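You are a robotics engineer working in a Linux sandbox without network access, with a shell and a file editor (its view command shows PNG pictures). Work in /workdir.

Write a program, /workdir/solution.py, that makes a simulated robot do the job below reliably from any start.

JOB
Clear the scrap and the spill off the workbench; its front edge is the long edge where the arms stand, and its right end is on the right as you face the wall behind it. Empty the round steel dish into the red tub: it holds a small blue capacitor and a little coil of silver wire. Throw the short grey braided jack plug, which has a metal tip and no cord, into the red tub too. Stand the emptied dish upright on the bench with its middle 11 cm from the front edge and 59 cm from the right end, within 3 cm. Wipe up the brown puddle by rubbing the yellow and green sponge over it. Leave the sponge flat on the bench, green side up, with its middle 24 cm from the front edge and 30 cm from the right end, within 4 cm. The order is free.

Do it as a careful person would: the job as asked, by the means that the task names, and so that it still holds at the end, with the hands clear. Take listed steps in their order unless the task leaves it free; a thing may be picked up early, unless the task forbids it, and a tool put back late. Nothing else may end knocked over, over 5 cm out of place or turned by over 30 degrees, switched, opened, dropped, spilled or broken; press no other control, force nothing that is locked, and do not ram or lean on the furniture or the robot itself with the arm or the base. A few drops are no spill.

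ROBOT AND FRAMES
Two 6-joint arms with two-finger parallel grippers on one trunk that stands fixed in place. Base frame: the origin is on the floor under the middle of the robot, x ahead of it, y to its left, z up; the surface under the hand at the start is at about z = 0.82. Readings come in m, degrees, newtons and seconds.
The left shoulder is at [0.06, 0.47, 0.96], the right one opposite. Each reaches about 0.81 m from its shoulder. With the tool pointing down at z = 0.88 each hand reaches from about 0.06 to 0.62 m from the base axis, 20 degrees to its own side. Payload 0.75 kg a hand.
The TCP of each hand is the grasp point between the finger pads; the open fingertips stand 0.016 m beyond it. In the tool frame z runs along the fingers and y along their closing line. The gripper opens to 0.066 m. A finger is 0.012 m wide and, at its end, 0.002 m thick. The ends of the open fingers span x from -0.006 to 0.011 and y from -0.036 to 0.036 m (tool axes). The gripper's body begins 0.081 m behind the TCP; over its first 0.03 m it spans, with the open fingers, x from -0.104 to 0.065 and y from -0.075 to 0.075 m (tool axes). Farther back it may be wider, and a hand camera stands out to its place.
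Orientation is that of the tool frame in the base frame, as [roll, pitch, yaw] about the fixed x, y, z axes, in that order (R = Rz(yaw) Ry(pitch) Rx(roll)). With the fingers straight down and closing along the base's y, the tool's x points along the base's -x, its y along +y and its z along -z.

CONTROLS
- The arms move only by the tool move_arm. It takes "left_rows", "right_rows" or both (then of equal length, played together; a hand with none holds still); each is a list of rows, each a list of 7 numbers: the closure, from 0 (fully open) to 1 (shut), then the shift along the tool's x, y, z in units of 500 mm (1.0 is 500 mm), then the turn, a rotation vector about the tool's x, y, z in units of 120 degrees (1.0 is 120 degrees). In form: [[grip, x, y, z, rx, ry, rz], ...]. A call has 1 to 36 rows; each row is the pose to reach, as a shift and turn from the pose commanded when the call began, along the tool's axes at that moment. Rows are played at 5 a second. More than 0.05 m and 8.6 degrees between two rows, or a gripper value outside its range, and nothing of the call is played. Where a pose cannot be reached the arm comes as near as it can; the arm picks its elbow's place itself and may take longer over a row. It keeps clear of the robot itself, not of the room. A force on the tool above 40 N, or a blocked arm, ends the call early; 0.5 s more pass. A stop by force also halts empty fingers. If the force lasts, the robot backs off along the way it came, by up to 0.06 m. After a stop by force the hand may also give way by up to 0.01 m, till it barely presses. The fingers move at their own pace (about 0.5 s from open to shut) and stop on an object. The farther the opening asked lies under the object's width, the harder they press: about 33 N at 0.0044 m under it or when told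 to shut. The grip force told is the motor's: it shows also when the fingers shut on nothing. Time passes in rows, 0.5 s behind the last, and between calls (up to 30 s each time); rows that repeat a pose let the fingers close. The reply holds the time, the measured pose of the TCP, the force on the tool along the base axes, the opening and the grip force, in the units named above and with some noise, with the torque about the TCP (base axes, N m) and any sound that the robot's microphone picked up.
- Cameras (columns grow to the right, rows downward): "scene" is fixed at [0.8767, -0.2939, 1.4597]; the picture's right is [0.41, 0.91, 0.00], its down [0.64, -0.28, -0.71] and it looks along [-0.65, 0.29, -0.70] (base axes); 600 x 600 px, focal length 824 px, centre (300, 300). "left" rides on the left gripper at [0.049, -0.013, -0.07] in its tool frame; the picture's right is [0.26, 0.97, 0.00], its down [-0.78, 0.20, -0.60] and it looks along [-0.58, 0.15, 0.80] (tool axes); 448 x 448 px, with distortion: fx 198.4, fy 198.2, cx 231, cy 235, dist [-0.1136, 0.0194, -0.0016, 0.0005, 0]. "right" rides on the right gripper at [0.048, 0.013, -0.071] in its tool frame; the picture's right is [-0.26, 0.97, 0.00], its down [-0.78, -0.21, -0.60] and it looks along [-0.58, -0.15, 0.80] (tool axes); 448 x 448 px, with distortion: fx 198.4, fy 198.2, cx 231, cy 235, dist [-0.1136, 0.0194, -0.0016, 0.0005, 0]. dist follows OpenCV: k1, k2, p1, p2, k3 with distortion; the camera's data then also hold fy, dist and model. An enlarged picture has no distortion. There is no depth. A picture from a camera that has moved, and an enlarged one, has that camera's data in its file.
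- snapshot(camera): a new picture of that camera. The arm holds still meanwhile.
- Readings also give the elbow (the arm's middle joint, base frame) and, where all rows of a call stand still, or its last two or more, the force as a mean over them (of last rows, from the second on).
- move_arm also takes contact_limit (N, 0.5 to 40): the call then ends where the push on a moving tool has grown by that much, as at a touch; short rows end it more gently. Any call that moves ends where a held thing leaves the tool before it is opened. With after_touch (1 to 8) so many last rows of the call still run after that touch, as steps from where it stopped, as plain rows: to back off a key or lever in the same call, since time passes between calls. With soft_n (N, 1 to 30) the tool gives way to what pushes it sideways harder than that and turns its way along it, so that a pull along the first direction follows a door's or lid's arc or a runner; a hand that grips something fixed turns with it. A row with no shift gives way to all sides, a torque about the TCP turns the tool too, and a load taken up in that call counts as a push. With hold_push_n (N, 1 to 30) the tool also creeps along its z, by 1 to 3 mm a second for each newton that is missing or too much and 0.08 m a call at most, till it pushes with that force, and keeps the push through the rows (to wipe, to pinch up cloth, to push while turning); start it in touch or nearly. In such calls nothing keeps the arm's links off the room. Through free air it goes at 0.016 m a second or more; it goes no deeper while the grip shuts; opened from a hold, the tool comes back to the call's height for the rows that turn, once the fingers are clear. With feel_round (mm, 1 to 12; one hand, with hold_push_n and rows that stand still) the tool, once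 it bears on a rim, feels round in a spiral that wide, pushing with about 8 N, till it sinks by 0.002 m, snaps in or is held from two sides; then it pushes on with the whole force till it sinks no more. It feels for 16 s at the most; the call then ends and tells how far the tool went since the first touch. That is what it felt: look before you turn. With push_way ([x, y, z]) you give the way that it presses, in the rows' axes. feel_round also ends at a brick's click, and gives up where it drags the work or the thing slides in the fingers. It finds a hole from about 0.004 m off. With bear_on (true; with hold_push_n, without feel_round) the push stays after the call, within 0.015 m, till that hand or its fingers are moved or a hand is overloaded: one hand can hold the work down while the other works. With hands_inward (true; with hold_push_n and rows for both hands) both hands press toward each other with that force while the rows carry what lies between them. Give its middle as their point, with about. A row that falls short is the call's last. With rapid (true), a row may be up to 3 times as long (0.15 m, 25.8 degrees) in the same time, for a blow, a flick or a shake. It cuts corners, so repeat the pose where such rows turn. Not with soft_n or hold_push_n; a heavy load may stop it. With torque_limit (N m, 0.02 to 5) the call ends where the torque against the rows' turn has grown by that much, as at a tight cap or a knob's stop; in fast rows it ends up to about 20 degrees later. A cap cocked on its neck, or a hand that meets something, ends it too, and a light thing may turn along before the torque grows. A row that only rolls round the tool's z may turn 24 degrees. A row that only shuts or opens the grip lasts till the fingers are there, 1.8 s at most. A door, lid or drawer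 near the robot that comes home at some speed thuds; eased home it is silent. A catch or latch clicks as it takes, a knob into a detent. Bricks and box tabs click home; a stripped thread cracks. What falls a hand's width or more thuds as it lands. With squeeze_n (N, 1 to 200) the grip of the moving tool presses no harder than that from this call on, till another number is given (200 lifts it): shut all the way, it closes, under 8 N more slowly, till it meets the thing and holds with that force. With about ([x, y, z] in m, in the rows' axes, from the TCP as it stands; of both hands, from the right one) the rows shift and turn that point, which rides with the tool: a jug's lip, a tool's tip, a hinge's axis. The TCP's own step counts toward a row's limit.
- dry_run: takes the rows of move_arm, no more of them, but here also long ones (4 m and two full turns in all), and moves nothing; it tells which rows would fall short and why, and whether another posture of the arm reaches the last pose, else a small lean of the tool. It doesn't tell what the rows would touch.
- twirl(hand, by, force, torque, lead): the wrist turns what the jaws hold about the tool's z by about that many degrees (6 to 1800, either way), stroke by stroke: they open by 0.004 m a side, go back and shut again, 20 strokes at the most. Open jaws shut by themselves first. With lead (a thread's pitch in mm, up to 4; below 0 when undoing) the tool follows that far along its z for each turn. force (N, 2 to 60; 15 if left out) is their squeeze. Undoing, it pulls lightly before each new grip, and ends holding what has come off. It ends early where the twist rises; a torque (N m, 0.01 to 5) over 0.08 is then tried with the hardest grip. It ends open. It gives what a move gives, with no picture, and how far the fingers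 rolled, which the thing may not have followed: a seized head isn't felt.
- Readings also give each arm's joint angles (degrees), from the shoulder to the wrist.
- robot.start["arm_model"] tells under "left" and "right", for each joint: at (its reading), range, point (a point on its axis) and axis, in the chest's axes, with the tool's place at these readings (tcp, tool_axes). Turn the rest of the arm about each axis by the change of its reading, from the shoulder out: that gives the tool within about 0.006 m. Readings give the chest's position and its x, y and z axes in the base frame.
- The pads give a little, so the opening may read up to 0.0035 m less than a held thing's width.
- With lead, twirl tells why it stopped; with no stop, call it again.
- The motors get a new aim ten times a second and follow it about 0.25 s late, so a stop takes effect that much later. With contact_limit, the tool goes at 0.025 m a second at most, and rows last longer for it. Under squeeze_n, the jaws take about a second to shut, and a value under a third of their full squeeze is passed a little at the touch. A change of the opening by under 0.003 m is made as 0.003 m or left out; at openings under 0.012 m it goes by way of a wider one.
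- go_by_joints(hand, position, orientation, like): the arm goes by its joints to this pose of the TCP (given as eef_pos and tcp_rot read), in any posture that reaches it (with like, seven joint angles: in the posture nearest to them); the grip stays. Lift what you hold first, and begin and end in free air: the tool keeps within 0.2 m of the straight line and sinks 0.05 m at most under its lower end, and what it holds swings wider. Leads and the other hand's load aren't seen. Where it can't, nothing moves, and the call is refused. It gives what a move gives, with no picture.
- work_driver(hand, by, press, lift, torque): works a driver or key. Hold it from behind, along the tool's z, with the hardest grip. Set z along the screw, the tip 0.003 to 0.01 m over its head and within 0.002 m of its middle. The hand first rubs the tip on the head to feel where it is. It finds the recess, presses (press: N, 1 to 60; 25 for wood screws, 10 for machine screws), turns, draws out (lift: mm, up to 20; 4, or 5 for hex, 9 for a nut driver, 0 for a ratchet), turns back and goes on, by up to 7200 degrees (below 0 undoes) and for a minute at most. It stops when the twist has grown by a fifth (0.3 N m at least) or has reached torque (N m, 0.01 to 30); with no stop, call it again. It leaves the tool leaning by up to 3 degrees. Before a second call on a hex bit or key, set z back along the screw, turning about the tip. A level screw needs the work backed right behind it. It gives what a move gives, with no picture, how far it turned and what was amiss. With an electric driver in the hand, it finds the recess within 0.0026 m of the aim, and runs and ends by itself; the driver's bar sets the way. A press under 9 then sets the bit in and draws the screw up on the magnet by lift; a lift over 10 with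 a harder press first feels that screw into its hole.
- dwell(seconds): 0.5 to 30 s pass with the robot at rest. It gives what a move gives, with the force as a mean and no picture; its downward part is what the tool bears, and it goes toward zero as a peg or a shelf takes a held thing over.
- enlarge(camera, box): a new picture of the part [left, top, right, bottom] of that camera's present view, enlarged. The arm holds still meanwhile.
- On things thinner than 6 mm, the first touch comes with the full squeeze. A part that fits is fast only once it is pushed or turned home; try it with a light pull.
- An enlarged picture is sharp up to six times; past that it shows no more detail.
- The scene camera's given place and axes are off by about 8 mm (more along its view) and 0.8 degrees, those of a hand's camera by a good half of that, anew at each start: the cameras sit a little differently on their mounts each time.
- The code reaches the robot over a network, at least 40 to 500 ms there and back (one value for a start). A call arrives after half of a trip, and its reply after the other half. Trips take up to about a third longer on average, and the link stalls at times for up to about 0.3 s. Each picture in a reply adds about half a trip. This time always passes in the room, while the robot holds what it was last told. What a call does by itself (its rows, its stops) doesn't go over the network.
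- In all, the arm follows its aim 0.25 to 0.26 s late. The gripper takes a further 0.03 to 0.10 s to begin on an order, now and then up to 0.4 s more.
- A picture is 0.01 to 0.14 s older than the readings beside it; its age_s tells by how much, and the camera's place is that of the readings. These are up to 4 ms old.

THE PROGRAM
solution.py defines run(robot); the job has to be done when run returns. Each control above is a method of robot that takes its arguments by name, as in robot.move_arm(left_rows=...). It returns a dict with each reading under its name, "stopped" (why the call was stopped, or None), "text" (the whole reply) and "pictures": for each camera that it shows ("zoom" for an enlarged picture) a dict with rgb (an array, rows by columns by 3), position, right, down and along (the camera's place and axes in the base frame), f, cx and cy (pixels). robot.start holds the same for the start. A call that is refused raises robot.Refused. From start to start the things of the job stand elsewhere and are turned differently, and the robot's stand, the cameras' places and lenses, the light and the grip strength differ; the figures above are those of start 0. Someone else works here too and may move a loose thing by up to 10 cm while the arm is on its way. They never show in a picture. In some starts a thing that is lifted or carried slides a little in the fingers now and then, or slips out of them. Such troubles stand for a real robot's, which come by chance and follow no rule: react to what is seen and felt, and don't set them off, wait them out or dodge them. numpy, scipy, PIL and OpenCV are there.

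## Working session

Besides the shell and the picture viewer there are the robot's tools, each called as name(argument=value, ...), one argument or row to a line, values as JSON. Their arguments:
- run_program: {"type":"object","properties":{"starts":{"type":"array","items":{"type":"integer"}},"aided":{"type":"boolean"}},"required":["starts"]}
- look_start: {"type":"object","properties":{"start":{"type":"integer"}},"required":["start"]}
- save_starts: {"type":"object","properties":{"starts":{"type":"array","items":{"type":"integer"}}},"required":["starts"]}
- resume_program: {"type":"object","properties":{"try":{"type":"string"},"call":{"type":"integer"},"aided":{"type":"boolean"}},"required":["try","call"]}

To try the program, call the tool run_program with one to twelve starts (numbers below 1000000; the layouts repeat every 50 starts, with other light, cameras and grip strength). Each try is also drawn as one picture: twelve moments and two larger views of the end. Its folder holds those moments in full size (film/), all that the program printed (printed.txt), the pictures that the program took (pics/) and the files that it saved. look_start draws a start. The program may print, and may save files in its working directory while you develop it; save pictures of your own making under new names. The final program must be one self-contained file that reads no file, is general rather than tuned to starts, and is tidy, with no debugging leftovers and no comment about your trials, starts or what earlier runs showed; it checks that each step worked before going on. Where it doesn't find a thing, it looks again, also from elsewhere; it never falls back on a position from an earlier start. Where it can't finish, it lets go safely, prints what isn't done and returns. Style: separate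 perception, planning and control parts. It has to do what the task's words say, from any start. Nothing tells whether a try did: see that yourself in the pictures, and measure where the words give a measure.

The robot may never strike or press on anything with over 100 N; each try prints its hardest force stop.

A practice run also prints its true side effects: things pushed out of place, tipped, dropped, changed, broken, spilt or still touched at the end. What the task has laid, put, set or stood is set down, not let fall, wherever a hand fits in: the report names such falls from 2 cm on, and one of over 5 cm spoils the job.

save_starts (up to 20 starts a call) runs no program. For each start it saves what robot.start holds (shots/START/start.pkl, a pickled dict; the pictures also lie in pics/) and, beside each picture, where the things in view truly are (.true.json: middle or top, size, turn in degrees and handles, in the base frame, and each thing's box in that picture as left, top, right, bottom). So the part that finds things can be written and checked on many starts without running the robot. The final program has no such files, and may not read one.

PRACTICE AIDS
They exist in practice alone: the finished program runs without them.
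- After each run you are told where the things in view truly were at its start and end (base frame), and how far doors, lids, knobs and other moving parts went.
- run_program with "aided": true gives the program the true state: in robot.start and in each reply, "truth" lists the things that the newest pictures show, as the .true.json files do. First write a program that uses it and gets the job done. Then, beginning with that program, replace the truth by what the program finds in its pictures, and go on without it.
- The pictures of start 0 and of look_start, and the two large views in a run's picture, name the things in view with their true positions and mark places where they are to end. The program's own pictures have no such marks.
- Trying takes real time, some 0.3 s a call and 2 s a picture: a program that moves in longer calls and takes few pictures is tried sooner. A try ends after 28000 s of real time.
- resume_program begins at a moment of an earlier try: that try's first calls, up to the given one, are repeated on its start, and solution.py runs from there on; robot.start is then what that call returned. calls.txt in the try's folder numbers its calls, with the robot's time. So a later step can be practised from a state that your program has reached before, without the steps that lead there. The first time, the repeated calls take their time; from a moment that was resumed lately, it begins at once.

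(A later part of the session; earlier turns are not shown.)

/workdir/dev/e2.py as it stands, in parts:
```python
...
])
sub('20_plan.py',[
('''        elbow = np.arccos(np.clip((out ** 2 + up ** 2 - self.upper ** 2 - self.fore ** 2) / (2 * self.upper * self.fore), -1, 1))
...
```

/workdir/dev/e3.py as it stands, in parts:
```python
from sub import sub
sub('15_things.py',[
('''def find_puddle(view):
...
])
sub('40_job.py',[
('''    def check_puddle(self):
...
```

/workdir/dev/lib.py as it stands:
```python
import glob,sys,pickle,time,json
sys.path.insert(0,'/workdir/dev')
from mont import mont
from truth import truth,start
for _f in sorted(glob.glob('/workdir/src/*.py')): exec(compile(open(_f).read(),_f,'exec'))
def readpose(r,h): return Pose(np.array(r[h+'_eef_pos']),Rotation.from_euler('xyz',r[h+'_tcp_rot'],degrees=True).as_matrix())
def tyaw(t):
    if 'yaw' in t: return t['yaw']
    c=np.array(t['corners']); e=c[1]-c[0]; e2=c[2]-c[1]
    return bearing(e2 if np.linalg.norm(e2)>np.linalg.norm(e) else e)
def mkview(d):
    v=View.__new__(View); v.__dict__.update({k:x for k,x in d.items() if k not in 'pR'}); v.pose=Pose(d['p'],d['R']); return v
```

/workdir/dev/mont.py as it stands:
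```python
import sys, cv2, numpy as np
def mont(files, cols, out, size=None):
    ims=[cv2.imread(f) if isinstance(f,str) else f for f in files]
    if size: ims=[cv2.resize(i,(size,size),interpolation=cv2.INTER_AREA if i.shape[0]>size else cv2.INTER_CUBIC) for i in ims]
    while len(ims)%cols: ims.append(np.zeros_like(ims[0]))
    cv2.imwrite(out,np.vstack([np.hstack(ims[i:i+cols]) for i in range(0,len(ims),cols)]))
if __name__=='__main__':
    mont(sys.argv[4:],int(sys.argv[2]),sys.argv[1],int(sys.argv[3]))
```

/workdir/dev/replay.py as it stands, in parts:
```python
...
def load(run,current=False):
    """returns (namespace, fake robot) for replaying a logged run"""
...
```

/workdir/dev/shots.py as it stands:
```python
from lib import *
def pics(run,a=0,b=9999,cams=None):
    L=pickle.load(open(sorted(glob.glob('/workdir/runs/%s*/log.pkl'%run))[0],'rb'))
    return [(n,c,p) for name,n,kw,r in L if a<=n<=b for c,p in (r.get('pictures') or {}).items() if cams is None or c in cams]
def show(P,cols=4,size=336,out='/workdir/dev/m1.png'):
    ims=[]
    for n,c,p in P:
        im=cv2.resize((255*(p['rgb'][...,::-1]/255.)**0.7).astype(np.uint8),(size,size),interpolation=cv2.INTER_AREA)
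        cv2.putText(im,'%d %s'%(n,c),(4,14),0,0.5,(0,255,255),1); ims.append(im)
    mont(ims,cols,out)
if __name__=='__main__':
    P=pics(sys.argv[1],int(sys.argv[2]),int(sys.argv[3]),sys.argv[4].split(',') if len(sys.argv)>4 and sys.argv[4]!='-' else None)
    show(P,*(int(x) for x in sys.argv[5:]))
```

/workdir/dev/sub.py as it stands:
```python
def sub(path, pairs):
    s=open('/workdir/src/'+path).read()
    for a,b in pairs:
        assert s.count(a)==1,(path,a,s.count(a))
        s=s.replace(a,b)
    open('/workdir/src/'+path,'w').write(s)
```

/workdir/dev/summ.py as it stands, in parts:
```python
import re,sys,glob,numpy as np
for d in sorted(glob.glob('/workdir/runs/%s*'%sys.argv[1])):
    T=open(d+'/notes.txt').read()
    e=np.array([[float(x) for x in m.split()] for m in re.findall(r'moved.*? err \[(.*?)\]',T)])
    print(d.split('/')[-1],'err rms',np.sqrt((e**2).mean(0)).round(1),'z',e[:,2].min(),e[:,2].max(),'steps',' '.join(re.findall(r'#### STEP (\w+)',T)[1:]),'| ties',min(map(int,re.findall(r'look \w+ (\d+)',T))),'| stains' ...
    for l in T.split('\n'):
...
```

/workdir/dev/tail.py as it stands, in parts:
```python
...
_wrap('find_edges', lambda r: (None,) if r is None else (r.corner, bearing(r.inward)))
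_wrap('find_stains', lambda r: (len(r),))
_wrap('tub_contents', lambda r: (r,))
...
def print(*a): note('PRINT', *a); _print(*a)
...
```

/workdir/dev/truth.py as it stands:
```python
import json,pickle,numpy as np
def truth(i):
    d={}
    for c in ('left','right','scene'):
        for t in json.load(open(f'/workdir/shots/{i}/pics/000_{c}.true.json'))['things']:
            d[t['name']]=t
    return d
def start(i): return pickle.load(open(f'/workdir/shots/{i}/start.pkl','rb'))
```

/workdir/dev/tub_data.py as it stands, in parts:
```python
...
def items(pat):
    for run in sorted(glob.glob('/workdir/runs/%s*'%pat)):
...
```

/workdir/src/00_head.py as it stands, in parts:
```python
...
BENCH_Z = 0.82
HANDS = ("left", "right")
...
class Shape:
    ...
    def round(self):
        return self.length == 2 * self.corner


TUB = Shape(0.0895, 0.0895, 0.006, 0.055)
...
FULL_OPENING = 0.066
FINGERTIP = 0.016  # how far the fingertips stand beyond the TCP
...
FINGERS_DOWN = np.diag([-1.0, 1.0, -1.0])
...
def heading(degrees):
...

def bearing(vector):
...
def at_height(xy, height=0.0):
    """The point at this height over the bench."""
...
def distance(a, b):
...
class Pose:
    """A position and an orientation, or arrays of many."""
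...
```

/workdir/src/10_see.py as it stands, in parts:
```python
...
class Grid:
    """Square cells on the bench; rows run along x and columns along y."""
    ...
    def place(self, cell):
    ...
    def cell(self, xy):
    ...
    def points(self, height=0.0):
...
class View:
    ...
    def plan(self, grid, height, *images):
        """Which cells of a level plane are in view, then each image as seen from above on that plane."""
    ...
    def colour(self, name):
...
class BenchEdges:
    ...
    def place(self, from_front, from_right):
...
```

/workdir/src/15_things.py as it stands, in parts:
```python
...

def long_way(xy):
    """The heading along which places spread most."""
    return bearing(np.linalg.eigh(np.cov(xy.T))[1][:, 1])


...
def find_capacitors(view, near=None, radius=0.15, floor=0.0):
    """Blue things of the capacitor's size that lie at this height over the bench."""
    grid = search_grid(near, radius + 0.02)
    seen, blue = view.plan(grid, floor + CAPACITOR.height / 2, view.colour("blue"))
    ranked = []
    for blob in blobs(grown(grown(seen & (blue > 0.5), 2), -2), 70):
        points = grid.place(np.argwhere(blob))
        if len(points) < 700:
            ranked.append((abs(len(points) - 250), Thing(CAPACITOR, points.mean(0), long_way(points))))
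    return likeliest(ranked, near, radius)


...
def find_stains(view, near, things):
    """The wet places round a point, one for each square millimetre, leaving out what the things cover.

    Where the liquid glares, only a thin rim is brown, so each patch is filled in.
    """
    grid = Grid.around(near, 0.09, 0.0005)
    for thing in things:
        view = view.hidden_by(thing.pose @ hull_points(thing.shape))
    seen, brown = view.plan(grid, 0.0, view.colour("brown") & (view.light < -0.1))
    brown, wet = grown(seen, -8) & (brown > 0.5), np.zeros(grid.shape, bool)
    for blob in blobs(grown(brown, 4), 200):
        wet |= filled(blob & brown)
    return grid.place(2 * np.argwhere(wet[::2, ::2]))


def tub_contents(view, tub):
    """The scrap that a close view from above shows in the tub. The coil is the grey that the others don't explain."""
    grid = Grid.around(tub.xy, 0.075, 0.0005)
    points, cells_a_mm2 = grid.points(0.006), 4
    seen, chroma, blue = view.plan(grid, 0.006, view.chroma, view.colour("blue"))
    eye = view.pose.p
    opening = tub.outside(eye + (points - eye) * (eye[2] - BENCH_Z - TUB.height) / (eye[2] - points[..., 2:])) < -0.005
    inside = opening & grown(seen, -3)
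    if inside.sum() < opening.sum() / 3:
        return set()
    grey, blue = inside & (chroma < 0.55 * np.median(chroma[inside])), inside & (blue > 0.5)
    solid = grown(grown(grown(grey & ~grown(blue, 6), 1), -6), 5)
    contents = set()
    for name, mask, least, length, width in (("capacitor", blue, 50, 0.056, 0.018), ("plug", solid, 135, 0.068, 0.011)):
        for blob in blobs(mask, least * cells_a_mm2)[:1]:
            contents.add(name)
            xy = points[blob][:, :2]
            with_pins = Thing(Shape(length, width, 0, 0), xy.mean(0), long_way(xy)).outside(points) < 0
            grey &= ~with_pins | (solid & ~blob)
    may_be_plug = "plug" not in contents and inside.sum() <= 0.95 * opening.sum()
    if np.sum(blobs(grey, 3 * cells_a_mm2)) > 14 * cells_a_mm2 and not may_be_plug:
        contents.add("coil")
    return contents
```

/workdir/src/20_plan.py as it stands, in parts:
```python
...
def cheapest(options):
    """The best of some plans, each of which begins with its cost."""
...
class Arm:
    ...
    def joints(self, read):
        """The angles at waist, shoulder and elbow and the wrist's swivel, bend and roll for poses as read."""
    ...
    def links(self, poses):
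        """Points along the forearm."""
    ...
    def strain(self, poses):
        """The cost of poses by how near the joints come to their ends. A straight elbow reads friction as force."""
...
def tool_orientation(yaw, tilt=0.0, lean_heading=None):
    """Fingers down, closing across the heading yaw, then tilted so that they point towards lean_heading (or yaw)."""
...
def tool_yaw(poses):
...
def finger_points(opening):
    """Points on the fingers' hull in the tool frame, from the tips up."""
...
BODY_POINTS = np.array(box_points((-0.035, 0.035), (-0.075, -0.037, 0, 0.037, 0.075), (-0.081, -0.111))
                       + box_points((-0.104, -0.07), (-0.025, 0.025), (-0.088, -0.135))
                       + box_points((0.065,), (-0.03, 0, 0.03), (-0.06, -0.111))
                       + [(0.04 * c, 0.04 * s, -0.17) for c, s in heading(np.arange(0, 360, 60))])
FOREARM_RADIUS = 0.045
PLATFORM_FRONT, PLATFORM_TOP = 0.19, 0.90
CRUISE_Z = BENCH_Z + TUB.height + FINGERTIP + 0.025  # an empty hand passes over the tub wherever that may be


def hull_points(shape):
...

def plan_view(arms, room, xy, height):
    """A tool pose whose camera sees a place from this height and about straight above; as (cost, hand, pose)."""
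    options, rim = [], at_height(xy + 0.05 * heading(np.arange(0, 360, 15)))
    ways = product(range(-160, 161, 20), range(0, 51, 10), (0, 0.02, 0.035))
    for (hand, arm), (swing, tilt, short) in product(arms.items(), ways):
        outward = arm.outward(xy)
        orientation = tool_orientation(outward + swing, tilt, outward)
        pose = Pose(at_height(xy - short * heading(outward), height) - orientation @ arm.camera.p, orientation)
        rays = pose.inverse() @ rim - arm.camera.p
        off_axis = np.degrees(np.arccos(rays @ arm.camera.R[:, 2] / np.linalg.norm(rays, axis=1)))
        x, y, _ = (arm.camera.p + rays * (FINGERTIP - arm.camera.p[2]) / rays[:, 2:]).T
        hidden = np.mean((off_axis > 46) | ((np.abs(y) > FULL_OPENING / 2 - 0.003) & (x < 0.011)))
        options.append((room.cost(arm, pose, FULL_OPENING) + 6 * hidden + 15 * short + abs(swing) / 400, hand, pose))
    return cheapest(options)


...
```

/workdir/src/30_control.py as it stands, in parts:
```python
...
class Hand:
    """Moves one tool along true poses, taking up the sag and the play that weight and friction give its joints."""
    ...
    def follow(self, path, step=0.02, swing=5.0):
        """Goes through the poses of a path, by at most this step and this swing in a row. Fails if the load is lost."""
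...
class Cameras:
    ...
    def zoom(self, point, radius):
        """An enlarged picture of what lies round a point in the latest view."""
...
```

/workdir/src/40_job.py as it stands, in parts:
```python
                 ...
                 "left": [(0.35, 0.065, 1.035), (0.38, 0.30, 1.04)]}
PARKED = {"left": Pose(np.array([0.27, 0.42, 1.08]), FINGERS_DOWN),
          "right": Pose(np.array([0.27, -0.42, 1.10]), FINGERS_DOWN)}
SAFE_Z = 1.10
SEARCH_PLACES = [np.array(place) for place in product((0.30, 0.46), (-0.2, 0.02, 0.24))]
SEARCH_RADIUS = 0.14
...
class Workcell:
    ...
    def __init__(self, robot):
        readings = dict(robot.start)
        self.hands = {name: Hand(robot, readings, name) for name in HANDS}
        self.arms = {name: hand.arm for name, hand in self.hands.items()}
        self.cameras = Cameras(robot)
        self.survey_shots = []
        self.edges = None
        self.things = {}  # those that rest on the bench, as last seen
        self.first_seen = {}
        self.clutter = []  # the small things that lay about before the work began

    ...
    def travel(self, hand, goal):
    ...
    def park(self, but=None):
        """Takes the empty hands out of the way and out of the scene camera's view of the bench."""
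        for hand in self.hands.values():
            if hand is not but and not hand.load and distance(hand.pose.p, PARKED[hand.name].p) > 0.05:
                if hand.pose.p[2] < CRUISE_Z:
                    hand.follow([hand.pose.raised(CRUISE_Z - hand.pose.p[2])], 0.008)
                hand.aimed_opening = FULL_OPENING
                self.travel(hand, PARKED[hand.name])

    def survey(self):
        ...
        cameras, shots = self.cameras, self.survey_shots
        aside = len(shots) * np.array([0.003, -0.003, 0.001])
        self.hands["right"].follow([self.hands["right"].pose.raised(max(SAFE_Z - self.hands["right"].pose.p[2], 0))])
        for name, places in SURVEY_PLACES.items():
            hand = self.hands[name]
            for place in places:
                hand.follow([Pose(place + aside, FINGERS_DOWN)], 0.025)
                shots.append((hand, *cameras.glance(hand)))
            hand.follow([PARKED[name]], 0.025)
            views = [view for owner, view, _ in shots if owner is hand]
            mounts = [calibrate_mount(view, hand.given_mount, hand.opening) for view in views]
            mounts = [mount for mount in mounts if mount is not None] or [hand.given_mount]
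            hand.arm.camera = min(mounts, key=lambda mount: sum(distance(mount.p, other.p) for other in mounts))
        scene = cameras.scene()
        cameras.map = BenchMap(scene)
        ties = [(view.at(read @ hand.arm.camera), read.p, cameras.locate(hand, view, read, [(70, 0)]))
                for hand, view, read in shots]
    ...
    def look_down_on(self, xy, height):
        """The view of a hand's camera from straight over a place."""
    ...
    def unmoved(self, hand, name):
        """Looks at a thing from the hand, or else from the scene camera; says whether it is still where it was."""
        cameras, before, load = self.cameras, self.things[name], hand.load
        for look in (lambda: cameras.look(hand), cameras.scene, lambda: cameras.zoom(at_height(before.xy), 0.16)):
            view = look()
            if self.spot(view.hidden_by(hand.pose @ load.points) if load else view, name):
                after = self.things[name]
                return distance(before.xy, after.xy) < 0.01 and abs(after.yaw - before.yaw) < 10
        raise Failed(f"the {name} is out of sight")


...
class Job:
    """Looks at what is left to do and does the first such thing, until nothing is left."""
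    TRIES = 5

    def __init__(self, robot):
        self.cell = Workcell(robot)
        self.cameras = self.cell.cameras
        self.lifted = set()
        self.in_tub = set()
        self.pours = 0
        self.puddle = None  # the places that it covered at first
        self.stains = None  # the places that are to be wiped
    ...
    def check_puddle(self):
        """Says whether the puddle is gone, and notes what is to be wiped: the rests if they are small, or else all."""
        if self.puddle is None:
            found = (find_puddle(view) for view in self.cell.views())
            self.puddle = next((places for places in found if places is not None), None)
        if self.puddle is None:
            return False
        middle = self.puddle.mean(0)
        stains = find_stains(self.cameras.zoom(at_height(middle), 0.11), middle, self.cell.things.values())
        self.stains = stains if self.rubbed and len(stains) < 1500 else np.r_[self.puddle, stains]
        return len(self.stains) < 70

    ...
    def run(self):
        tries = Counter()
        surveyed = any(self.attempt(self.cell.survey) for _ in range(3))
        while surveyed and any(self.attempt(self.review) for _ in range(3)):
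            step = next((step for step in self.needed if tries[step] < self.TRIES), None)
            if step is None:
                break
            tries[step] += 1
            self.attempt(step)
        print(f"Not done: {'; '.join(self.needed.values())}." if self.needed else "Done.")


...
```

View /workdir/dev/m1.png

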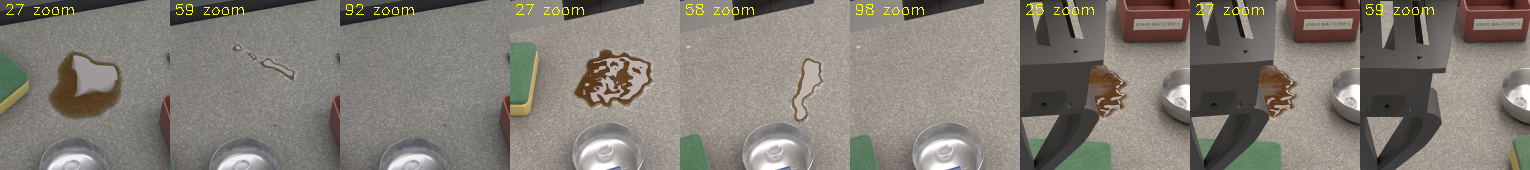

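run_program(
  starts=[51,63,72,57],
  aided=true,
)

```text
start 51: the program ran to its end; ended at 789 s after 338 calls; force stops 0; side effects: none; picture: runs/019_start51/film.png
truly, at the start (base frame, m): blue capacitor middle [0.497, -0.074, 0.83], turned -90.0 degrees; red battery recycling tub middle [0.475, 0.138, 0.847], turned -165.0 degrees; tinned wire coil middle [0.465, -0.08, 0.827], turned -90.0 degrees; braided jack plug middle [0.418, 0.22, 0.824], turned 21.0 degrees; steel dish middle [0.48, -0.08, 0.834], turned -90.0 degrees; workbench front strip top [0.365, 0.4, 0.82], turned -90.0 degrees; sponge middle [0.316, -0.168, 0.836]; microfibre cloth middle [0.368, -0.332, 0.823], its own corners [[0.275, -0.234, 0.823], [0.269, -0.42, 0.823], [0.455, -0.427, 0.823], [0.461, -0.241, 0.823]], 100% lying open; green filter board middle [0.6, -0.03, 0.826], turned -82.0 degrees
truly, at the end (base frame, m): blue capacitor middle [0.503, 0.133, 0.828], turned -162.0 degrees; red battery recycling tub middle [0.475, 0.138, 0.847], turned -166.0 degrees; tinned wire coil middle [0.497, 0.174, 0.825], turned 46.0 degrees; braided jack plug middle [0.463, 0.134, 0.826], turned -113.0 degrees; steel dish middle [0.354, 0.099, 0.834], turned -15.0 degrees; workbench front strip top [0.365, 0.4, 0.82], turned -90.0 degrees; sponge middle [0.476, -0.19, 0.836]; bench cleaner bottle trigger middle [0.55, -0.389, 1.0], turned to -0.0 degrees (shut 0.0, open 20.0); microfibre cloth middle [0.368, -0.332, 0.823], its own corners [[0.275, -0.234, 0.823], [0.269, -0.42, 0.823], [0.455, -0.427, 0.823], [0.461, -0.241, 0.823]], 100% lying open; bench cleaner bottle middle [0.55, -0.42, 0.932], turned -90.0 degrees; white battery wire middle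 [0.582, 0.366, 0.842]; black battery wire middle [0.584, 0.366, 0.843]; open radio middle [0.61, 0.456, 0.845], turned -90.0 degrees; flux brush middle [0.581, -0.32, 0.828], turned -10.0 degrees; battery pack middle [0.605, 0.293, 0.829], turned -89.0 degrees
truly, parts that move: bench cleaner bottle trigger turns from 0 (shut) to 20 (open) degrees: -0 at the start, -0 to -0 on the way, -0 at the end; clear screw box lid turns from 0 (shut) to 175 (open) degrees: 95 at the start, 95 to 95 on the way, 95 at the end; soldering station switch turns from -12 (shut) to 12 (open) degrees: -12 at the start, -12 to -12 on the way, -12 at the end
gather_capacitor: there is no way to bring the capacitor to the tub
gather_capacitor: the capacitor has been moved
gather_capacitor: the capacitor has been moved
Done.

start 63: the program ran to its end; ended at 626 s after 292 calls; force stops 0; side effects: sponge was laid on the spill, not wiped over it; picture: runs/019_start63/film.png
truly, at the start (base frame, m): blue capacitor middle [0.497, -0.024, 0.83], turned -90.0 degrees; red battery recycling tub middle [0.478, 0.078, 0.847], turned -6.0 degrees; tinned wire coil middle [0.465, -0.03, 0.827], turned -90.0 degrees; braided jack plug middle [0.344, 0.285, 0.824], turned 114.0 degrees; steel dish middle [0.48, -0.03, 0.834], turned -90.0 degrees; workbench front strip top [0.365, 0.45, 0.82], turned -90.0 degrees; sponge middle [0.302, -0.122, 0.836]; microfibre cloth middle [0.368, -0.282, 0.823], its own corners [[0.275, -0.185, 0.823], [0.269, -0.37, 0.823], [0.455, -0.377, 0.823], [0.461, -0.191, 0.823]], 100% lying open; bench cleaner bottle middle [0.55, -0.37, 0.932], turned -90.0 degrees; flux brush middle [0.581, -0.27, 0.828], turned -10.0 degrees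; green filter board middle [0.6, 0.02, 0.826], turned -82.0 degrees; flux pen's cap middle [0.642, -0.131, 0.826], turned 0.0 degrees; flux pen middle [0.642, -0.084, 0.826], turned 0.0 degrees; soldering iron middle [0.736, -0.15, 0.9], turned 0.0 degrees
truly, at the end (base frame, m): blue capacitor middle [0.442, -0.025, 0.826], turned 82.0 degrees; red battery recycling tub middle [0.478, 0.078, 0.847], turned -6.0 degrees; braided jack plug middle [0.49, 0.071, 0.826], turned 178.0 degrees; steel dish middle [0.352, 0.148, 0.834], turned -55.0 degrees; workbench front strip top [0.365, 0.45, 0.82], turned -90.0 degrees; sponge middle [0.302, -0.122, 0.836]; battery pack middle [0.606, 0.342, 0.829], turned -89.0 degrees; back cover middle [0.61, 0.334, 0.824], turned -89.0 degrees; precision screwdriver middle [0.685, 0.234, 0.825], turned -131.0 degrees; small hex driver middle [0.693, 0.178, 0.826], turned -154.0 degrees; silicone work mat middle [0.668, 0.442, 0.822], turned -87.0 degrees; open radio middle [0.61, 0.506, 0.845], turned -90.0 degrees; bench cleaner bottle trigger middle [0.55, -0.339, 1.0], turned to -0.0 degrees (shut 0.0, open 20.0); green filter board middle [0.6, 0.02, 0.826], turned -82.0 degrees; adapter's barrel plug middle [0.767, 0.204, 0.825], turned 67.0 degrees; microfibre cloth middle [0.368, -0.282, 0.823], its own corners [[0.275, -0.185, 0.823], [0.269, -0.37, 0.823], [0.455, -0.377, 0.823], [0.461, -0.191, 0.823]], 100% lying open
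truly, parts that move: bench cleaner bottle trigger turns from 0 (shut) to 20 (open) degrees: -0 at the start, -0 to -0 on the way, -0 at the end
gather_capacitor: the capacitor has been moved
gather_capacitor: the capacitor has been moved
gather_capacitor: the capacitor has been moved
gather_capacitor: the capacitor has been moved
gather_capacitor: the capacitor has been moved
 File "solution.py", line 1933, in empty_dish
    if self.pours: raise KeyboardInterrupt
                   ^^^^^^^^^^^^^^^^^^^^^^^
KeyboardInterrupt

start 72: the program ran to its end; ended at 487 s after 210 calls; force stops 0; side effects: sponge was laid on the spill, not wiped over it; picture: runs/019_start72/film.png
truly, at the start (base frame, m): blue capacitor middle [0.447, -0.124, 0.83], turned -90.0 degrees; red battery recycling tub middle [0.423, -0.03, 0.847], turned 179.0 degrees; tinned wire coil middle [0.415, -0.13, 0.827], turned -90.0 degrees; braided jack plug middle [0.409, 0.182, 0.824], turned 11.0 degrees; steel dish middle [0.43, -0.13, 0.834], turned -90.0 degrees; workbench front strip top [0.315, 0.35, 0.82], turned -90.0 degrees; sponge middle [0.353, -0.241, 0.836]; bench cleaner bottle trigger middle [0.5, -0.439, 1.0], turned to -0.0 degrees (shut 0.0, open 20.0); microfibre cloth middle [0.318, -0.382, 0.823], its own corners [[0.225, -0.284, 0.823], [0.219, -0.47, 0.823], [0.405, -0.477, 0.823], [0.411, -0.291, 0.823]], 100% lying open; green filter board middle [0.55, -0.08, 0.826], turned -82.0 degrees; battery pack middle [0.555, 0.243, 0.829], turned -89.0 degrees; back cover middle [0.56, 0.234, 0.824], turned -89.0 degrees; small hex driver middle [0.643, 0.078, 0.826], turned -154.0 degrees; flux pen middle [0.592, -0.183, 0.826], turned 0.0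 degrees; flux pen's cap middle [0.592, -0.231, 0.826], turned 0.0 degrees; precision screwdriver middle [0.635, 0.134, 0.825], turned -131.0 degrees
truly, at the end (base frame, m): blue capacitor middle [0.395, -0.012, 0.828], turned -125.0 degrees; red battery recycling tub middle [0.423, -0.03, 0.847], turned 179.0 degrees; tinned wire coil middle [0.409, -0.23, 0.823], turned 128.0 degrees; braided jack plug middle [0.433, -0.042, 0.826], turned -55.0 degrees; steel dish middle [0.301, 0.05, 0.834], turned -86.0 degrees; workbench front strip top [0.315, 0.35, 0.82], turned -90.0 degrees; sponge middle [0.353, -0.241, 0.836]; black battery wire middle [0.534, 0.316, 0.843]; white battery wire middle [0.532, 0.316, 0.842]; battery pack middle [0.555, 0.243, 0.829], turned -89.0 degrees; back cover middle [0.56, 0.234, 0.824], turned -89.0 degrees; open radio middle [0.56, 0.406, 0.845], turned -90.0 degrees; silicone work mat middle [0.618, 0.342, 0.822], turned -87.0 degrees; silver hex key middle [0.653, 0.293, 0.822], turned 71.0 degrees; dark hex key middle [0.654, 0.27, 0.822], turned -122.0 degrees; bench cleaner bottle trigger middle [0.5, -0.439, 1.0], turned to -0.0 degrees (shut 0.0, open 20.0)
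truly, parts that move: bench cleaner bottle trigger turns from 0 (shut) to 20 (open) degrees: -0 at the start, -0 to -0 on the way, -0 at the end
 File "solution.py", line 1933, in empty_dish
    if self.pours: raise KeyboardInterrupt
                   ^^^^^^^^^^^^^^^^^^^^^^^
KeyboardInterrupt

start 57: the program ran to its end; ended at 670 s after 290 calls; force stops 0; side effects: none; picture: runs/019_start57/film.png
truly, at the start (base frame, m): blue capacitor middle [0.497, -0.074, 0.83], turned -90.0 degrees; red battery recycling tub middle [0.472, 0.095, 0.847], turned -109.0 degrees; tinned wire coil middle [0.465, -0.08, 0.827], turned -90.0 degrees; braided jack plug middle [0.367, 0.172, 0.824], turned 85.0 degrees; steel dish middle [0.48, -0.08, 0.834], turned -90.0 degrees; workbench front strip top [0.365, 0.4, 0.82], turned -90.0 degrees; sponge middle [0.283, -0.163, 0.836]; microfibre cloth middle [0.368, -0.332, 0.823], its own corners [[0.275, -0.235, 0.823], [0.269, -0.42, 0.823], [0.455, -0.427, 0.823], [0.461, -0.241, 0.823]], 100% lying open; green filter board middle [0.6, -0.03, 0.826], turned -82.0 degrees; bench cleaner bottle middle [0.55, -0.42, 0.932], turned -90.0 degrees; flux pen's cap middle [0.642, -0.181, 0.826], turned 0.0 degrees; flux pen middle [0.642, -0.134, 0.826], turned 0.0 degrees; flux brush middle [0.581, -0.32, 0.828], turned -10.0 degrees; soldering iron middle [0.736, -0.2, 0.9], turned 0.0 degrees; battery pack middle [0.606, 0.292, 0.829], turned -89.0 degrees
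truly, at the end (base frame, m): blue capacitor middle [0.455, 0.124, 0.828], turned -68.0 degrees; red battery recycling tub middle [0.472, 0.095, 0.847], turned -109.0 degrees; tinned wire coil middle [0.485, 0.107, 0.825], turned -9.0 degrees; braided jack plug middle [0.475, 0.09, 0.826], turned 176.0 degrees; steel dish middle [0.351, 0.098, 0.834], turned -41.0 degrees; workbench front strip top [0.365, 0.4, 0.82], turned -90.0 degrees; sponge middle [0.478, -0.19, 0.836]; bench cleaner bottle trigger middle [0.55, -0.389, 1.0], turned to -0.0 degrees (shut 0.0, open 20.0); microfibre cloth middle [0.368, -0.332, 0.823], its own corners [[0.275, -0.235, 0.823], [0.269, -0.42, 0.823], [0.455, -0.427, 0.823], [0.461, -0.241, 0.823]], 100% lying open; bench cleaner bottle middle [0.55, -0.42, 0.932], turned -90.0 degrees; black battery wire middle [0.584, 0.366, 0.843]; open radio middle [0.61, 0.456, 0.845], turned -90.0 degrees; battery pack middle [0.606, 0.292, 0.829], turned -89.0 degrees; flux brush middle [0.581, -0.32, 0.828], turned -10.0 degrees
truly, parts that move: bench cleaner bottle trigger turns from 0 (shut) to 20 (open) degrees: -0 at the start, -0 to -0 on the way, -0 at the end
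Done.
```

```bash
cd /workdir/dev; cat > cams.py <<'E'
from shots import *
import os
P=[];rows=[]
for d in sorted(glob.glob('/workdir/runs/01[3-9]_*')):
    L=pickle.load(open(d+'/log.pkl','rb')); k=int(d.split('start')[1])
    p=L[0][3]['pictures']['scene']
    if k in [r[0] for r in rows]: continue
    rows.append((k,np.round(p['position'],2).tolist()))
    if k in (70,56): P.append([(k,c,p) for name,n,kw,r in L for c,p in (r.get('pictures') or {}).items() if c=='scene' and n>10][0])
for f in glob.glob('/workdir/shots/*/start.pkl'):
    k=int(f.split('/')[-2])
    if k not in [r[0] for r in rows]: rows.append((k,np.round(pickle.load(open(f,'rb'))['pictures']['scene']['position'],2).tolist()))
rows.sort(key=lambda r:r[1][1]); print(len(rows),rows[:14],rows[-6:]); a=np.array([r[1] for r in rows]); print(a.min(0),a.max(0))
show(P,2,600)
E
python cams.py; grep -h "find capacitor\|PRINT\|plan_pinch\|STEP" ../runs/019_start63/notes.txt | cut -c1-170 | sed -n 4,26p
```

```text
47 [(24, [0.87, -0.8, 1.58]), (70, [0.26, -0.7, 1.37]), (27, [0.61, -0.69, 1.77]), (2, [0.92, -0.55, 1.62]), (13, [0.46, -0.52, 1.46]), (52, [0.59, -0.42, 1.51]), (66, [0.57, -0.36, 1.59]), (25, [0.84, -0.32, 1.4]), (0, [0.88, -0.29, 1.46]), (18, [0.79, -0.23, 1.52]), (64, [0.89, -0.22, 1.45]), (10, [0.9, -0.12, 1.47]), (55, [0.73, -0.1, 1.51]), (15, [0.84, -0.07, 1.46])] [(4, [0.57, 0.4, 1.67]), (57, [0.77, 0.41, 1.36]), (75, [0.64, 0.43, 1.55]), (58, [0.77, 0.51, 1.77]), (1, [0.52, 0.59, 1.39]), (19, [0.64, 0.6, 1.49])]
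[ 0.26 -0.8   1.35] [0.97 0.6  1.77]
 49 111.4 #### STEP empty_dish
106 242.0 #### STEP gather_capacitor
120 274.4 find capacitor [Thing(0.4429 -0.0188 66.3)] true [[0.442, -0.025, 0.826], 82, 180]
121 274.4 find capacitor [Thing(0.4430 -0.0185 67.2)] true [[0.442, -0.025, 0.826], 82, 180]
123 274.4 find capacitor [Thing(0.4429 -0.0188 66.1)] true [[0.442, -0.025, 0.826], 82, 180]
124 274.4 find capacitor [Thing(0.4430 -0.0185 67.2)] true [[0.442, -0.025, 0.826], 82, 180]
124 274.4 plan_pinch right 1.681 Pose([-0.0033 -0.      0.0159] yaw 0.0 tilt 12.0)
127 284.7 find capacitor [Thing(0.4436 -0.0157 80.8)] true [[0.442, -0.025, 0.826], 82, 180]
127 284.7 PRINT gather_capacitor: the capacitor has been moved
133 297.3 #### STEP gather_capacitor
147 326.7 find capacitor [Thing(0.4429 -0.0188 66.1)] true [[0.442, -0.025, 0.826], 82, 180]
148 326.7 find capacitor [Thing(0.4430 -0.0185 67.2)] true [[0.442, -0.025, 0.826], 82, 180]
150 326.7 find capacitor [Thing(0.4429 -0.0188 66.1)] true [[0.442, -0.025, 0.826], 82, 180]
151 326.7 find capacitor [Thing(0.4430 -0.0185 67.2)] true [[0.442, -0.025, 0.826], 82, 180]
151 326.7 plan_pinch right 1.716 Pose([-0.0033 -0.      0.0159] yaw 0.0 tilt 12.0)
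154 336.6 find capacitor [Thing(0.4436 -0.0158 78.8)] true [[0.442, -0.025, 0.826], 82, 180]
154 336.6 PRINT gather_capacitor: the capacitor has been moved
160 348.7 #### STEP gather_capacitor
174 378.8 find capacitor [Thing(0.4429 -0.0188 66.3)] true [[0.442, -0.025, 0.826], 82, 180]
175 378.8 find capacitor [Thing(0.4431 -0.0185 66.8)] true [[0.442, -0.025, 0.826], 82, 180]
177 378.8 find capacitor [Thing(0.4428 -0.0189 66.1)] true [[0.442, -0.025, 0.826], 82, 180]
178 378.8 find capacitor [Thing(0.4431 -0.0185 66.8)] true [[0.442, -0.025, 0.826], 82, 180]
178 378.8 plan_pinch right 1.704 Pose([-0.0033  0.      0.0159] yaw 0.0 tilt 12.0)
```

View /workdir/dev/m1.png

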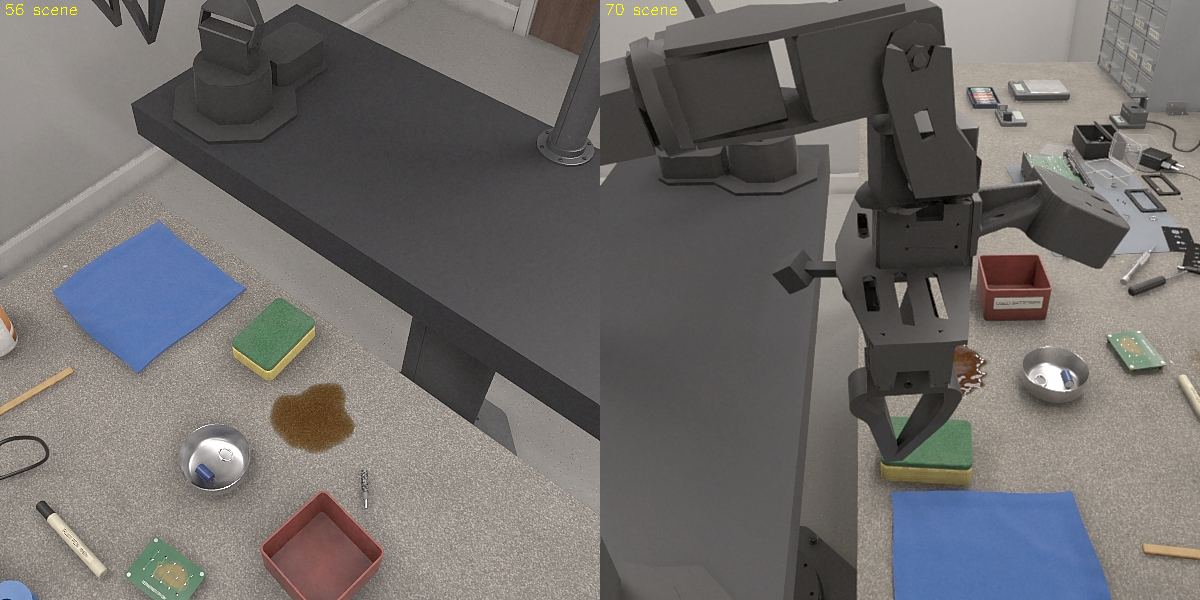

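save_starts(
  starts=[100,101,102,103,104,105,106,107,108,109,110,111,112,113,114,115,116,117,118,119],
)

```text
shots/100: start.pkl, pics/000_scene.true.json, pics/000_right.true.json, pics/000_left.true.json
shots/101: start.pkl, pics/000_scene.true.json, pics/000_right.true.json, pics/000_left.true.json
shots/102: start.pkl, pics/000_scene.true.json, pics/000_right.true.json, pics/000_left.true.json
shots/103: start.pkl, pics/000_scene.true.json, pics/000_right.true.json, pics/000_left.true.json
shots/104: start.pkl, pics/000_scene.true.json, pics/000_right.true.json, pics/000_left.true.json
shots/105: start.pkl, pics/000_scene.true.json, pics/000_right.true.json, pics/000_left.true.json
shots/106: start.pkl, pics/000_scene.true.json, pics/000_right.true.json, pics/000_left.true.json
shots/107: start.pkl, pics/000_scene.true.json, pics/000_right.true.json, pics/000_left.true.json
shots/108: start.pkl, pics/000_scene.true.json, pics/000_right.true.json, pics/000_left.true.json
shots/109: start.pkl, pics/000_scene.true.json, pics/000_right.true.json, pics/000_left.true.json
shots/110: start.pkl, pics/000_scene.true.json, pics/000_right.true.json, pics/000_left.true.json
shots/111: start.pkl, pics/000_scene.true.json, pics/000_right.true.json, pics/000_left.true.json
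shots/112: start.pkl, pics/000_scene.true.json, pics/000_right.true.json, pics/000_left.true.json
shots/113: start.pkl, pics/000_scene.true.json, pics/000_right.true.json, pics/000_left.true.json
shots/114: start.pkl, pics/000_scene.true.json, pics/000_right.true.json, pics/000_left.true.json
shots/115: start.pkl, pics/000_scene.true.json, pics/000_right.true.json, pics/000_left.true.json
shots/116: start.pkl, pics/000_scene.true.json, pics/000_right.true.json, pics/000_left.true.json
shots/117: start.pkl, pics/000_scene.true.json, pics/000_right.true.json, pics/000_left.true.json
shots/118: start.pkl, pics/000_scene.true.json, pics/000_right.true.json, pics/000_left.true.json
shots/119: start.pkl, pics/000_scene.true.json, pics/000_right.true.json, pics/000_left.true.json
```

```bash
cd /workdir/dev; cat > e4.py <<'E'
from sub import sub
sub('15_things.py',[
('''def long_way(xy):
    """The heading along which places spread most."""
    return bearing(np.linalg.eigh(np.cov(xy.T))[1][:, 1])
''','''def long_way(xy, view):
    """The heading of a lying rod that covers these places in a view: the way in which they seem to spread most."""
    sight = at_height(xy.mean(0)) - view.pose.p
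    foreshortening = np.eye(2) - np.outer(sight[:2], sight[:2]) / (sight @ sight)
    spreads, ways = np.linalg.eig(np.cov(xy.T) @ foreshortening)
    return bearing(ways[:, spreads.real.argmax()].real)
'''),
('long_way(points)','long_way(points, view)'),
('long_way(xy))','long_way(xy, view))'),
('''    """The wet places round a point, one for each square millimetre, leaving out what the things cover.

    Where''','''    """The wet places round a point, one for each square millimetre, and the share of the bench there that is in sight.

    Where'''),
('''    seen, brown = view.plan(grid, 0.0, view.colour("brown") & (view.light < -0.1))
    brown, wet''','''    seen, brown, black = view.plan(grid, 0.0, view.colour("brown") & (view.light < -0.1), view.black)
    brown, wet'''),
('''    return grid.place(2 * np.argwhere(wet[::2, ::2]))
''','''    inner = np.linalg.norm(grid.points()[..., :2] - near, axis=-1) < 0.06
    return grid.place(2 * np.argwhere(wet[::2, ::2])), np.mean((wet | (seen & (black < 0.5)))[inner])
'''),
])
sub('20_plan.py',[
('''def plan_view(arms, room, xy, height):''','''def plan_park(arm, eye):
    """A resting pose with the arm drawn in, and swung to the robot's middle as far as the eye needs to see the bench."""
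    sights = Grid((0.19, -0.32), (0.60, 0.42), 0.02).points().reshape(-1, 1, 3) - eye
    options = []
    for yaw in -np.sign(arm.shoulder[1]) * np.arange(15, 76, 15):
        pose = Pose(np.r_[arm.shoulder[:2] + 0.225 * heading(yaw), SAFE_Z], tool_orientation(yaw))
        parts = np.r_[pose @ BODY_POINTS, pose @ finger_points(FULL_OPENING), arm.links(pose)] - eye
        passing = np.linalg.norm(np.cross(sights, parts), axis=-1) / np.linalg.norm(sights, axis=-1)
        options.append((np.mean(passing.min(1) < FOREARM_RADIUS) + abs(yaw) / 2000, pose))
    return cheapest(options)[1]


def plan_view(arms, room, xy, height):'''),
('''it may be
''' if False else '''CRUISE_Z = BENCH_Z + TUB.height + FINGERTIP + 0.025  # an empty hand passes over the tub wherever that may be
''','''CRUISE_Z = BENCH_Z + TUB.height + FINGERTIP + 0.025  # an empty hand passes over the tub wherever that may be
SAFE_Z = 1.10  # and here it passes over the bottle
'''),
])
sub('40_job.py',[
('''PARKED = {"left": Pose(np.array([0.27, 0.42, 1.08]), FINGERS_DOWN),
          "right": Pose(np.array([0.27, -0.42, 1.10]), FINGERS_DOWN)}
SAFE_Z = 1.10
''',''),
('''        self.survey_shots = []
''','''        self.parked = {name: plan_park(arm, self.cameras.scene_pose.p) for name, arm in self.arms.items()}
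        self.survey_shots = []
'''),
('distance(hand.pose.p, PARKED[hand.name].p)','distance(hand.pose.p, self.parked[hand.name].p)'),
('self.travel(hand, PARKED[hand.name])','self.travel(hand, self.parked[hand.name])'),
('hand.follow([PARKED[name]], 0.025)','hand.follow([self.parked[name]], 0.025)'),
('abs(after.yaw - before.yaw) < 10','abs(after.yaw - before.yaw) < 15'),
('''        middle = self.puddle.mean(0)
        stains = find_stains(self.cameras.zoom(at_height(middle), 0.11), middle, self.cell.things.values())
''','''        middle, things = self.puddle.mean(0), self.cell.things.values()
        stains, in_sight = find_stains(self.cameras.zoom(at_height(middle), 0.11), middle, things)
        if in_sight < 0.92:
            with suppress(Failed):
                self.cell.look_down_on(middle, 0.22)
                stains = np.r_[stains, find_stains(self.cameras.zoom(at_height(middle), 0.11), middle, things)[0]]
                self.cell.park()
'''),
('''    TRIES = 5
''','''    TRIES = 6
    TRIES_IN_A_ROW = 3  # then the other steps get their turn, which may clear the way
'''),
('''            step = next((step for step in self.needed if tries[step] < self.TRIES), None)
            if step is None:
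                break
''','''            step = min(self.needed, key=lambda step: tries[step] // self.TRIES_IN_A_ROW, default=None)
            if step is None or tries[step] >= self.TRIES:
                break
'''),
])
E
python e4.py; sed -i "s/_wrap('find_stains', lambda r: (len(r),))/_wrap('find_stains', lambda r: (len(r[0]), float(r[1])))/" tail.py; grep -n "stains" summ.py; grep -n PARKED *.py | head
```

```text
5:    print(d.split('/')[-1],'err rms',np.sqrt((e**2).mean(0)).round(1),'z',e[:,2].min(),e[:,2].max(),'steps',' '.join(re.findall(r'#### STEP (\w+)',T)[1:]),'| ties',min(map(int,re.findall(r'look \w+ (\d+)',T))),'| stains',re.findall(r'find_stains (\d+)',T))
e2.py:110:('''PARKED = {"left": Pose(np.array([0.27, 0.42, 1.08]), FINGERS_DOWN), "right":''','''PARKED = {"left": Pose(np.array([0.27, 0.42, 1.08]), FINGERS_DOWN),
e4.py:49:('''PARKED = {"left": Pose(np.array([0.27, 0.42, 1.08]), FINGERS_DOWN),
e4.py:57:('distance(hand.pose.p, PARKED[hand.name].p)','distance(hand.pose.p, self.parked[hand.name].p)'),
e4.py:58:('self.travel(hand, PARKED[hand.name])','self.travel(hand, self.parked[hand.name])'),
e4.py:59:('hand.follow([PARKED[name]], 0.025)','hand.follow([self.parked[name]], 0.025)'),
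```

save_starts(
  starts=[120,121,122,123,124,125,126,127,128,129,150,151,152,153,154,155,156,157,158,159],
)

```text
shots/120: start.pkl, pics/000_scene.true.json, pics/000_right.true.json, pics/000_left.true.json
shots/121: start.pkl, pics/000_scene.true.json, pics/000_right.true.json, pics/000_left.true.json
shots/122: start.pkl, pics/000_scene.true.json, pics/000_right.true.json, pics/000_left.true.json
shots/123: start.pkl, pics/000_scene.true.json, pics/000_right.true.json, pics/000_left.true.json
shots/124: start.pkl, pics/000_scene.true.json, pics/000_right.true.json, pics/000_left.true.json
shots/125: start.pkl, pics/000_scene.true.json, pics/000_right.true.json, pics/000_left.true.json
shots/126: start.pkl, pics/000_scene.true.json, pics/000_right.true.json, pics/000_left.true.json
shots/127: start.pkl, pics/000_scene.true.json, pics/000_right.true.json, pics/000_left.true.json
shots/128: start.pkl, pics/000_scene.true.json, pics/000_right.true.json, pics/000_left.true.json
shots/129: start.pkl, pics/000_scene.true.json, pics/000_right.true.json, pics/000_left.true.json
shots/150: start.pkl, pics/000_scene.true.json, pics/000_right.true.json, pics/000_left.true.json
shots/151: start.pkl, pics/000_scene.true.json, pics/000_right.true.json, pics/000_left.true.json
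shots/152: start.pkl, pics/000_scene.true.json, pics/000_right.true.json, pics/000_left.true.json
shots/153: start.pkl, pics/000_scene.true.json, pics/000_right.true.json, pics/000_left.true.json
shots/154: start.pkl, pics/000_scene.true.json, pics/000_right.true.json, pics/000_left.true.json
shots/155: start.pkl, pics/000_scene.true.json, pics/000_right.true.json, pics/000_left.true.json
shots/156: start.pkl, pics/000_scene.true.json, pics/000_right.true.json, pics/000_left.true.json
shots/157: start.pkl, pics/000_scene.true.json, pics/000_right.true.json, pics/000_left.true.json
shots/158: start.pkl, pics/000_scene.true.json, pics/000_right.true.json, pics/000_left.true.json
shots/159: start.pkl, pics/000_scene.true.json, pics/000_right.true.json, pics/000_left.true.json
```

save_starts(
  starts=[160,161,162,163,164,165,166,167,168,169,170,171,172,173,174,175,176,177,178,179],
)

```text
shots/160: start.pkl, pics/000_scene.true.json, pics/000_right.true.json, pics/000_left.true.json
shots/161: start.pkl, pics/000_scene.true.json, pics/000_right.true.json, pics/000_left.true.json
shots/162: start.pkl, pics/000_scene.true.json, pics/000_right.true.json, pics/000_left.true.json
shots/163: start.pkl, pics/000_scene.true.json, pics/000_right.true.json, pics/000_left.true.json
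shots/164: start.pkl, pics/000_scene.true.json, pics/000_right.true.json, pics/000_left.true.json
shots/165: start.pkl, pics/000_scene.true.json, pics/000_right.true.json, pics/000_left.true.json
shots/166: start.pkl, pics/000_scene.true.json, pics/000_right.true.json, pics/000_left.true.json
shots/167: start.pkl, pics/000_scene.true.json, pics/000_right.true.json, pics/000_left.true.json
shots/168: start.pkl, pics/000_scene.true.json, pics/000_right.true.json, pics/000_left.true.json
shots/169: start.pkl, pics/000_scene.true.json, pics/000_right.true.json, pics/000_left.true.json
shots/170: start.pkl, pics/000_scene.true.json, pics/000_right.true.json, pics/000_left.true.json
shots/171: start.pkl, pics/000_scene.true.json, pics/000_right.true.json, pics/000_left.true.json
shots/172: start.pkl, pics/000_scene.true.json, pics/000_right.true.json, pics/000_left.true.json
shots/173: start.pkl, pics/000_scene.true.json, pics/000_right.true.json, pics/000_left.true.json
shots/174: start.pkl, pics/000_scene.true.json, pics/000_right.true.json, pics/000_left.true.json
shots/175: start.pkl, pics/000_scene.true.json, pics/000_right.true.json, pics/000_left.true.json
shots/176: start.pkl, pics/000_scene.true.json, pics/000_right.true.json, pics/000_left.true.json
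shots/177: start.pkl, pics/000_scene.true.json, pics/000_right.true.json, pics/000_left.true.json
shots/178: start.pkl, pics/000_scene.true.json, pics/000_right.true.json, pics/000_left.true.json
shots/179: start.pkl, pics/000_scene.true.json, pics/000_right.true.json, pics/000_left.true.json
```

```bash
cd /workdir/dev; cat > t_park.py <<'E'
from lib import *
from shots import show
rows=[];P=[]
for f in glob.glob('/workdir/shots/*/start.pkl')+['70']:
    if f=='70': k=70; s=pickle.load(open('/workdir/runs/018_start70/log.pkl','rb'))[0][3]
    else: k=int(f.split('/')[-2]); s=pickle.load(open(f,'rb'))
    eye=np.array(s['pictures']['scene']['position'])
    H={n:Hand(None,s,n) for n in HANDS}
    ps={n:plan_park(h.arm,eye) for n,h in H.items()}
    az=bearing(eye[:2]-(0.42,0))
    rows.append((az,k,np.round(eye,2).tolist(),[round(float(tool_yaw(p))) for p in ps.values()],s['pictures']['scene']))
rows.sort(key=lambda r:r[0])
print(len(rows),[(round(r[0]),)+r[1:4] for r in rows if abs(r[0])>62 or r[3]!=[-15,15]])
for n,h in H.items(): print(n,h.arm.joints(ps[n]).round(0),h.arm.strain(ps[n]),s['arm_model'][n]['range'])
show([(r[1],'%d'%r[0],r[4]) for r in rows[:6]+rows[-6:]],6,266)
E
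python t_park.py
```

```text
91 [(-110, 175, [0.19, -0.61, 1.35], [-15, 75]), (-103, 70, [0.26, -0.7, 1.37], [-15, 75]), (-96, 170, [0.35, -0.67, 1.42], [-15, 75]), (-94, 118, [0.38, -0.63, 1.36], [-15, 60]), (-89, 105, [0.43, -0.48, 1.48], [-15, 60]), (-85, 13, [0.46, -0.52, 1.46], [-15, 60]), (-83, 107, [0.5, -0.58, 1.41], [-15, 45]), (-77, 156, [0.54, -0.52, 1.43], [-15, 30]), (-75, 27, [0.61, -0.69, 1.77], [-15, 45]), (-73, 172, [0.59, -0.55, 1.43], [-15, 15]), (-62, 119, [0.75, -0.63, 1.74], [-15, 30]), (-62, 165, [0.67, -0.47, 1.39], [-15, 15]), (61, 14, [0.62, 0.36, 1.56], [-30, 15]), (64, 17, [0.6, 0.37, 1.53], [-30, 15]), (69, 4, [0.57, 0.4, 1.67], [-45, 15]), (70, 19, [0.64, 0.6, 1.49], [-15, 15]), (80, 1, [0.52, 0.59, 1.39], [-30, 15]), (84, 110, [0.48, 0.56, 1.54], [-60, 15]), (146, 152, [-0.24, 0.45, 1.45], [-15, 15])]
left [-15. -14.  95.   0.  98.   0.] 0.0 [[-175.0, 175.0], [-104.0, 70.0], [0.0, 0.0], [2.0, 178.0], [-175.0, 175.0], [-105.0, 126.0], [-175.0, 175.0]]
right [ 75. -14.  95.   0.  98.  -0.] 0.0 [[-175.0, 175.0], [-104.0, 70.0], [0.0, 0.0], [2.0, 178.0], [-175.0, 175.0], [-105.0, 126.0], [-175.0, 175.0]]
```

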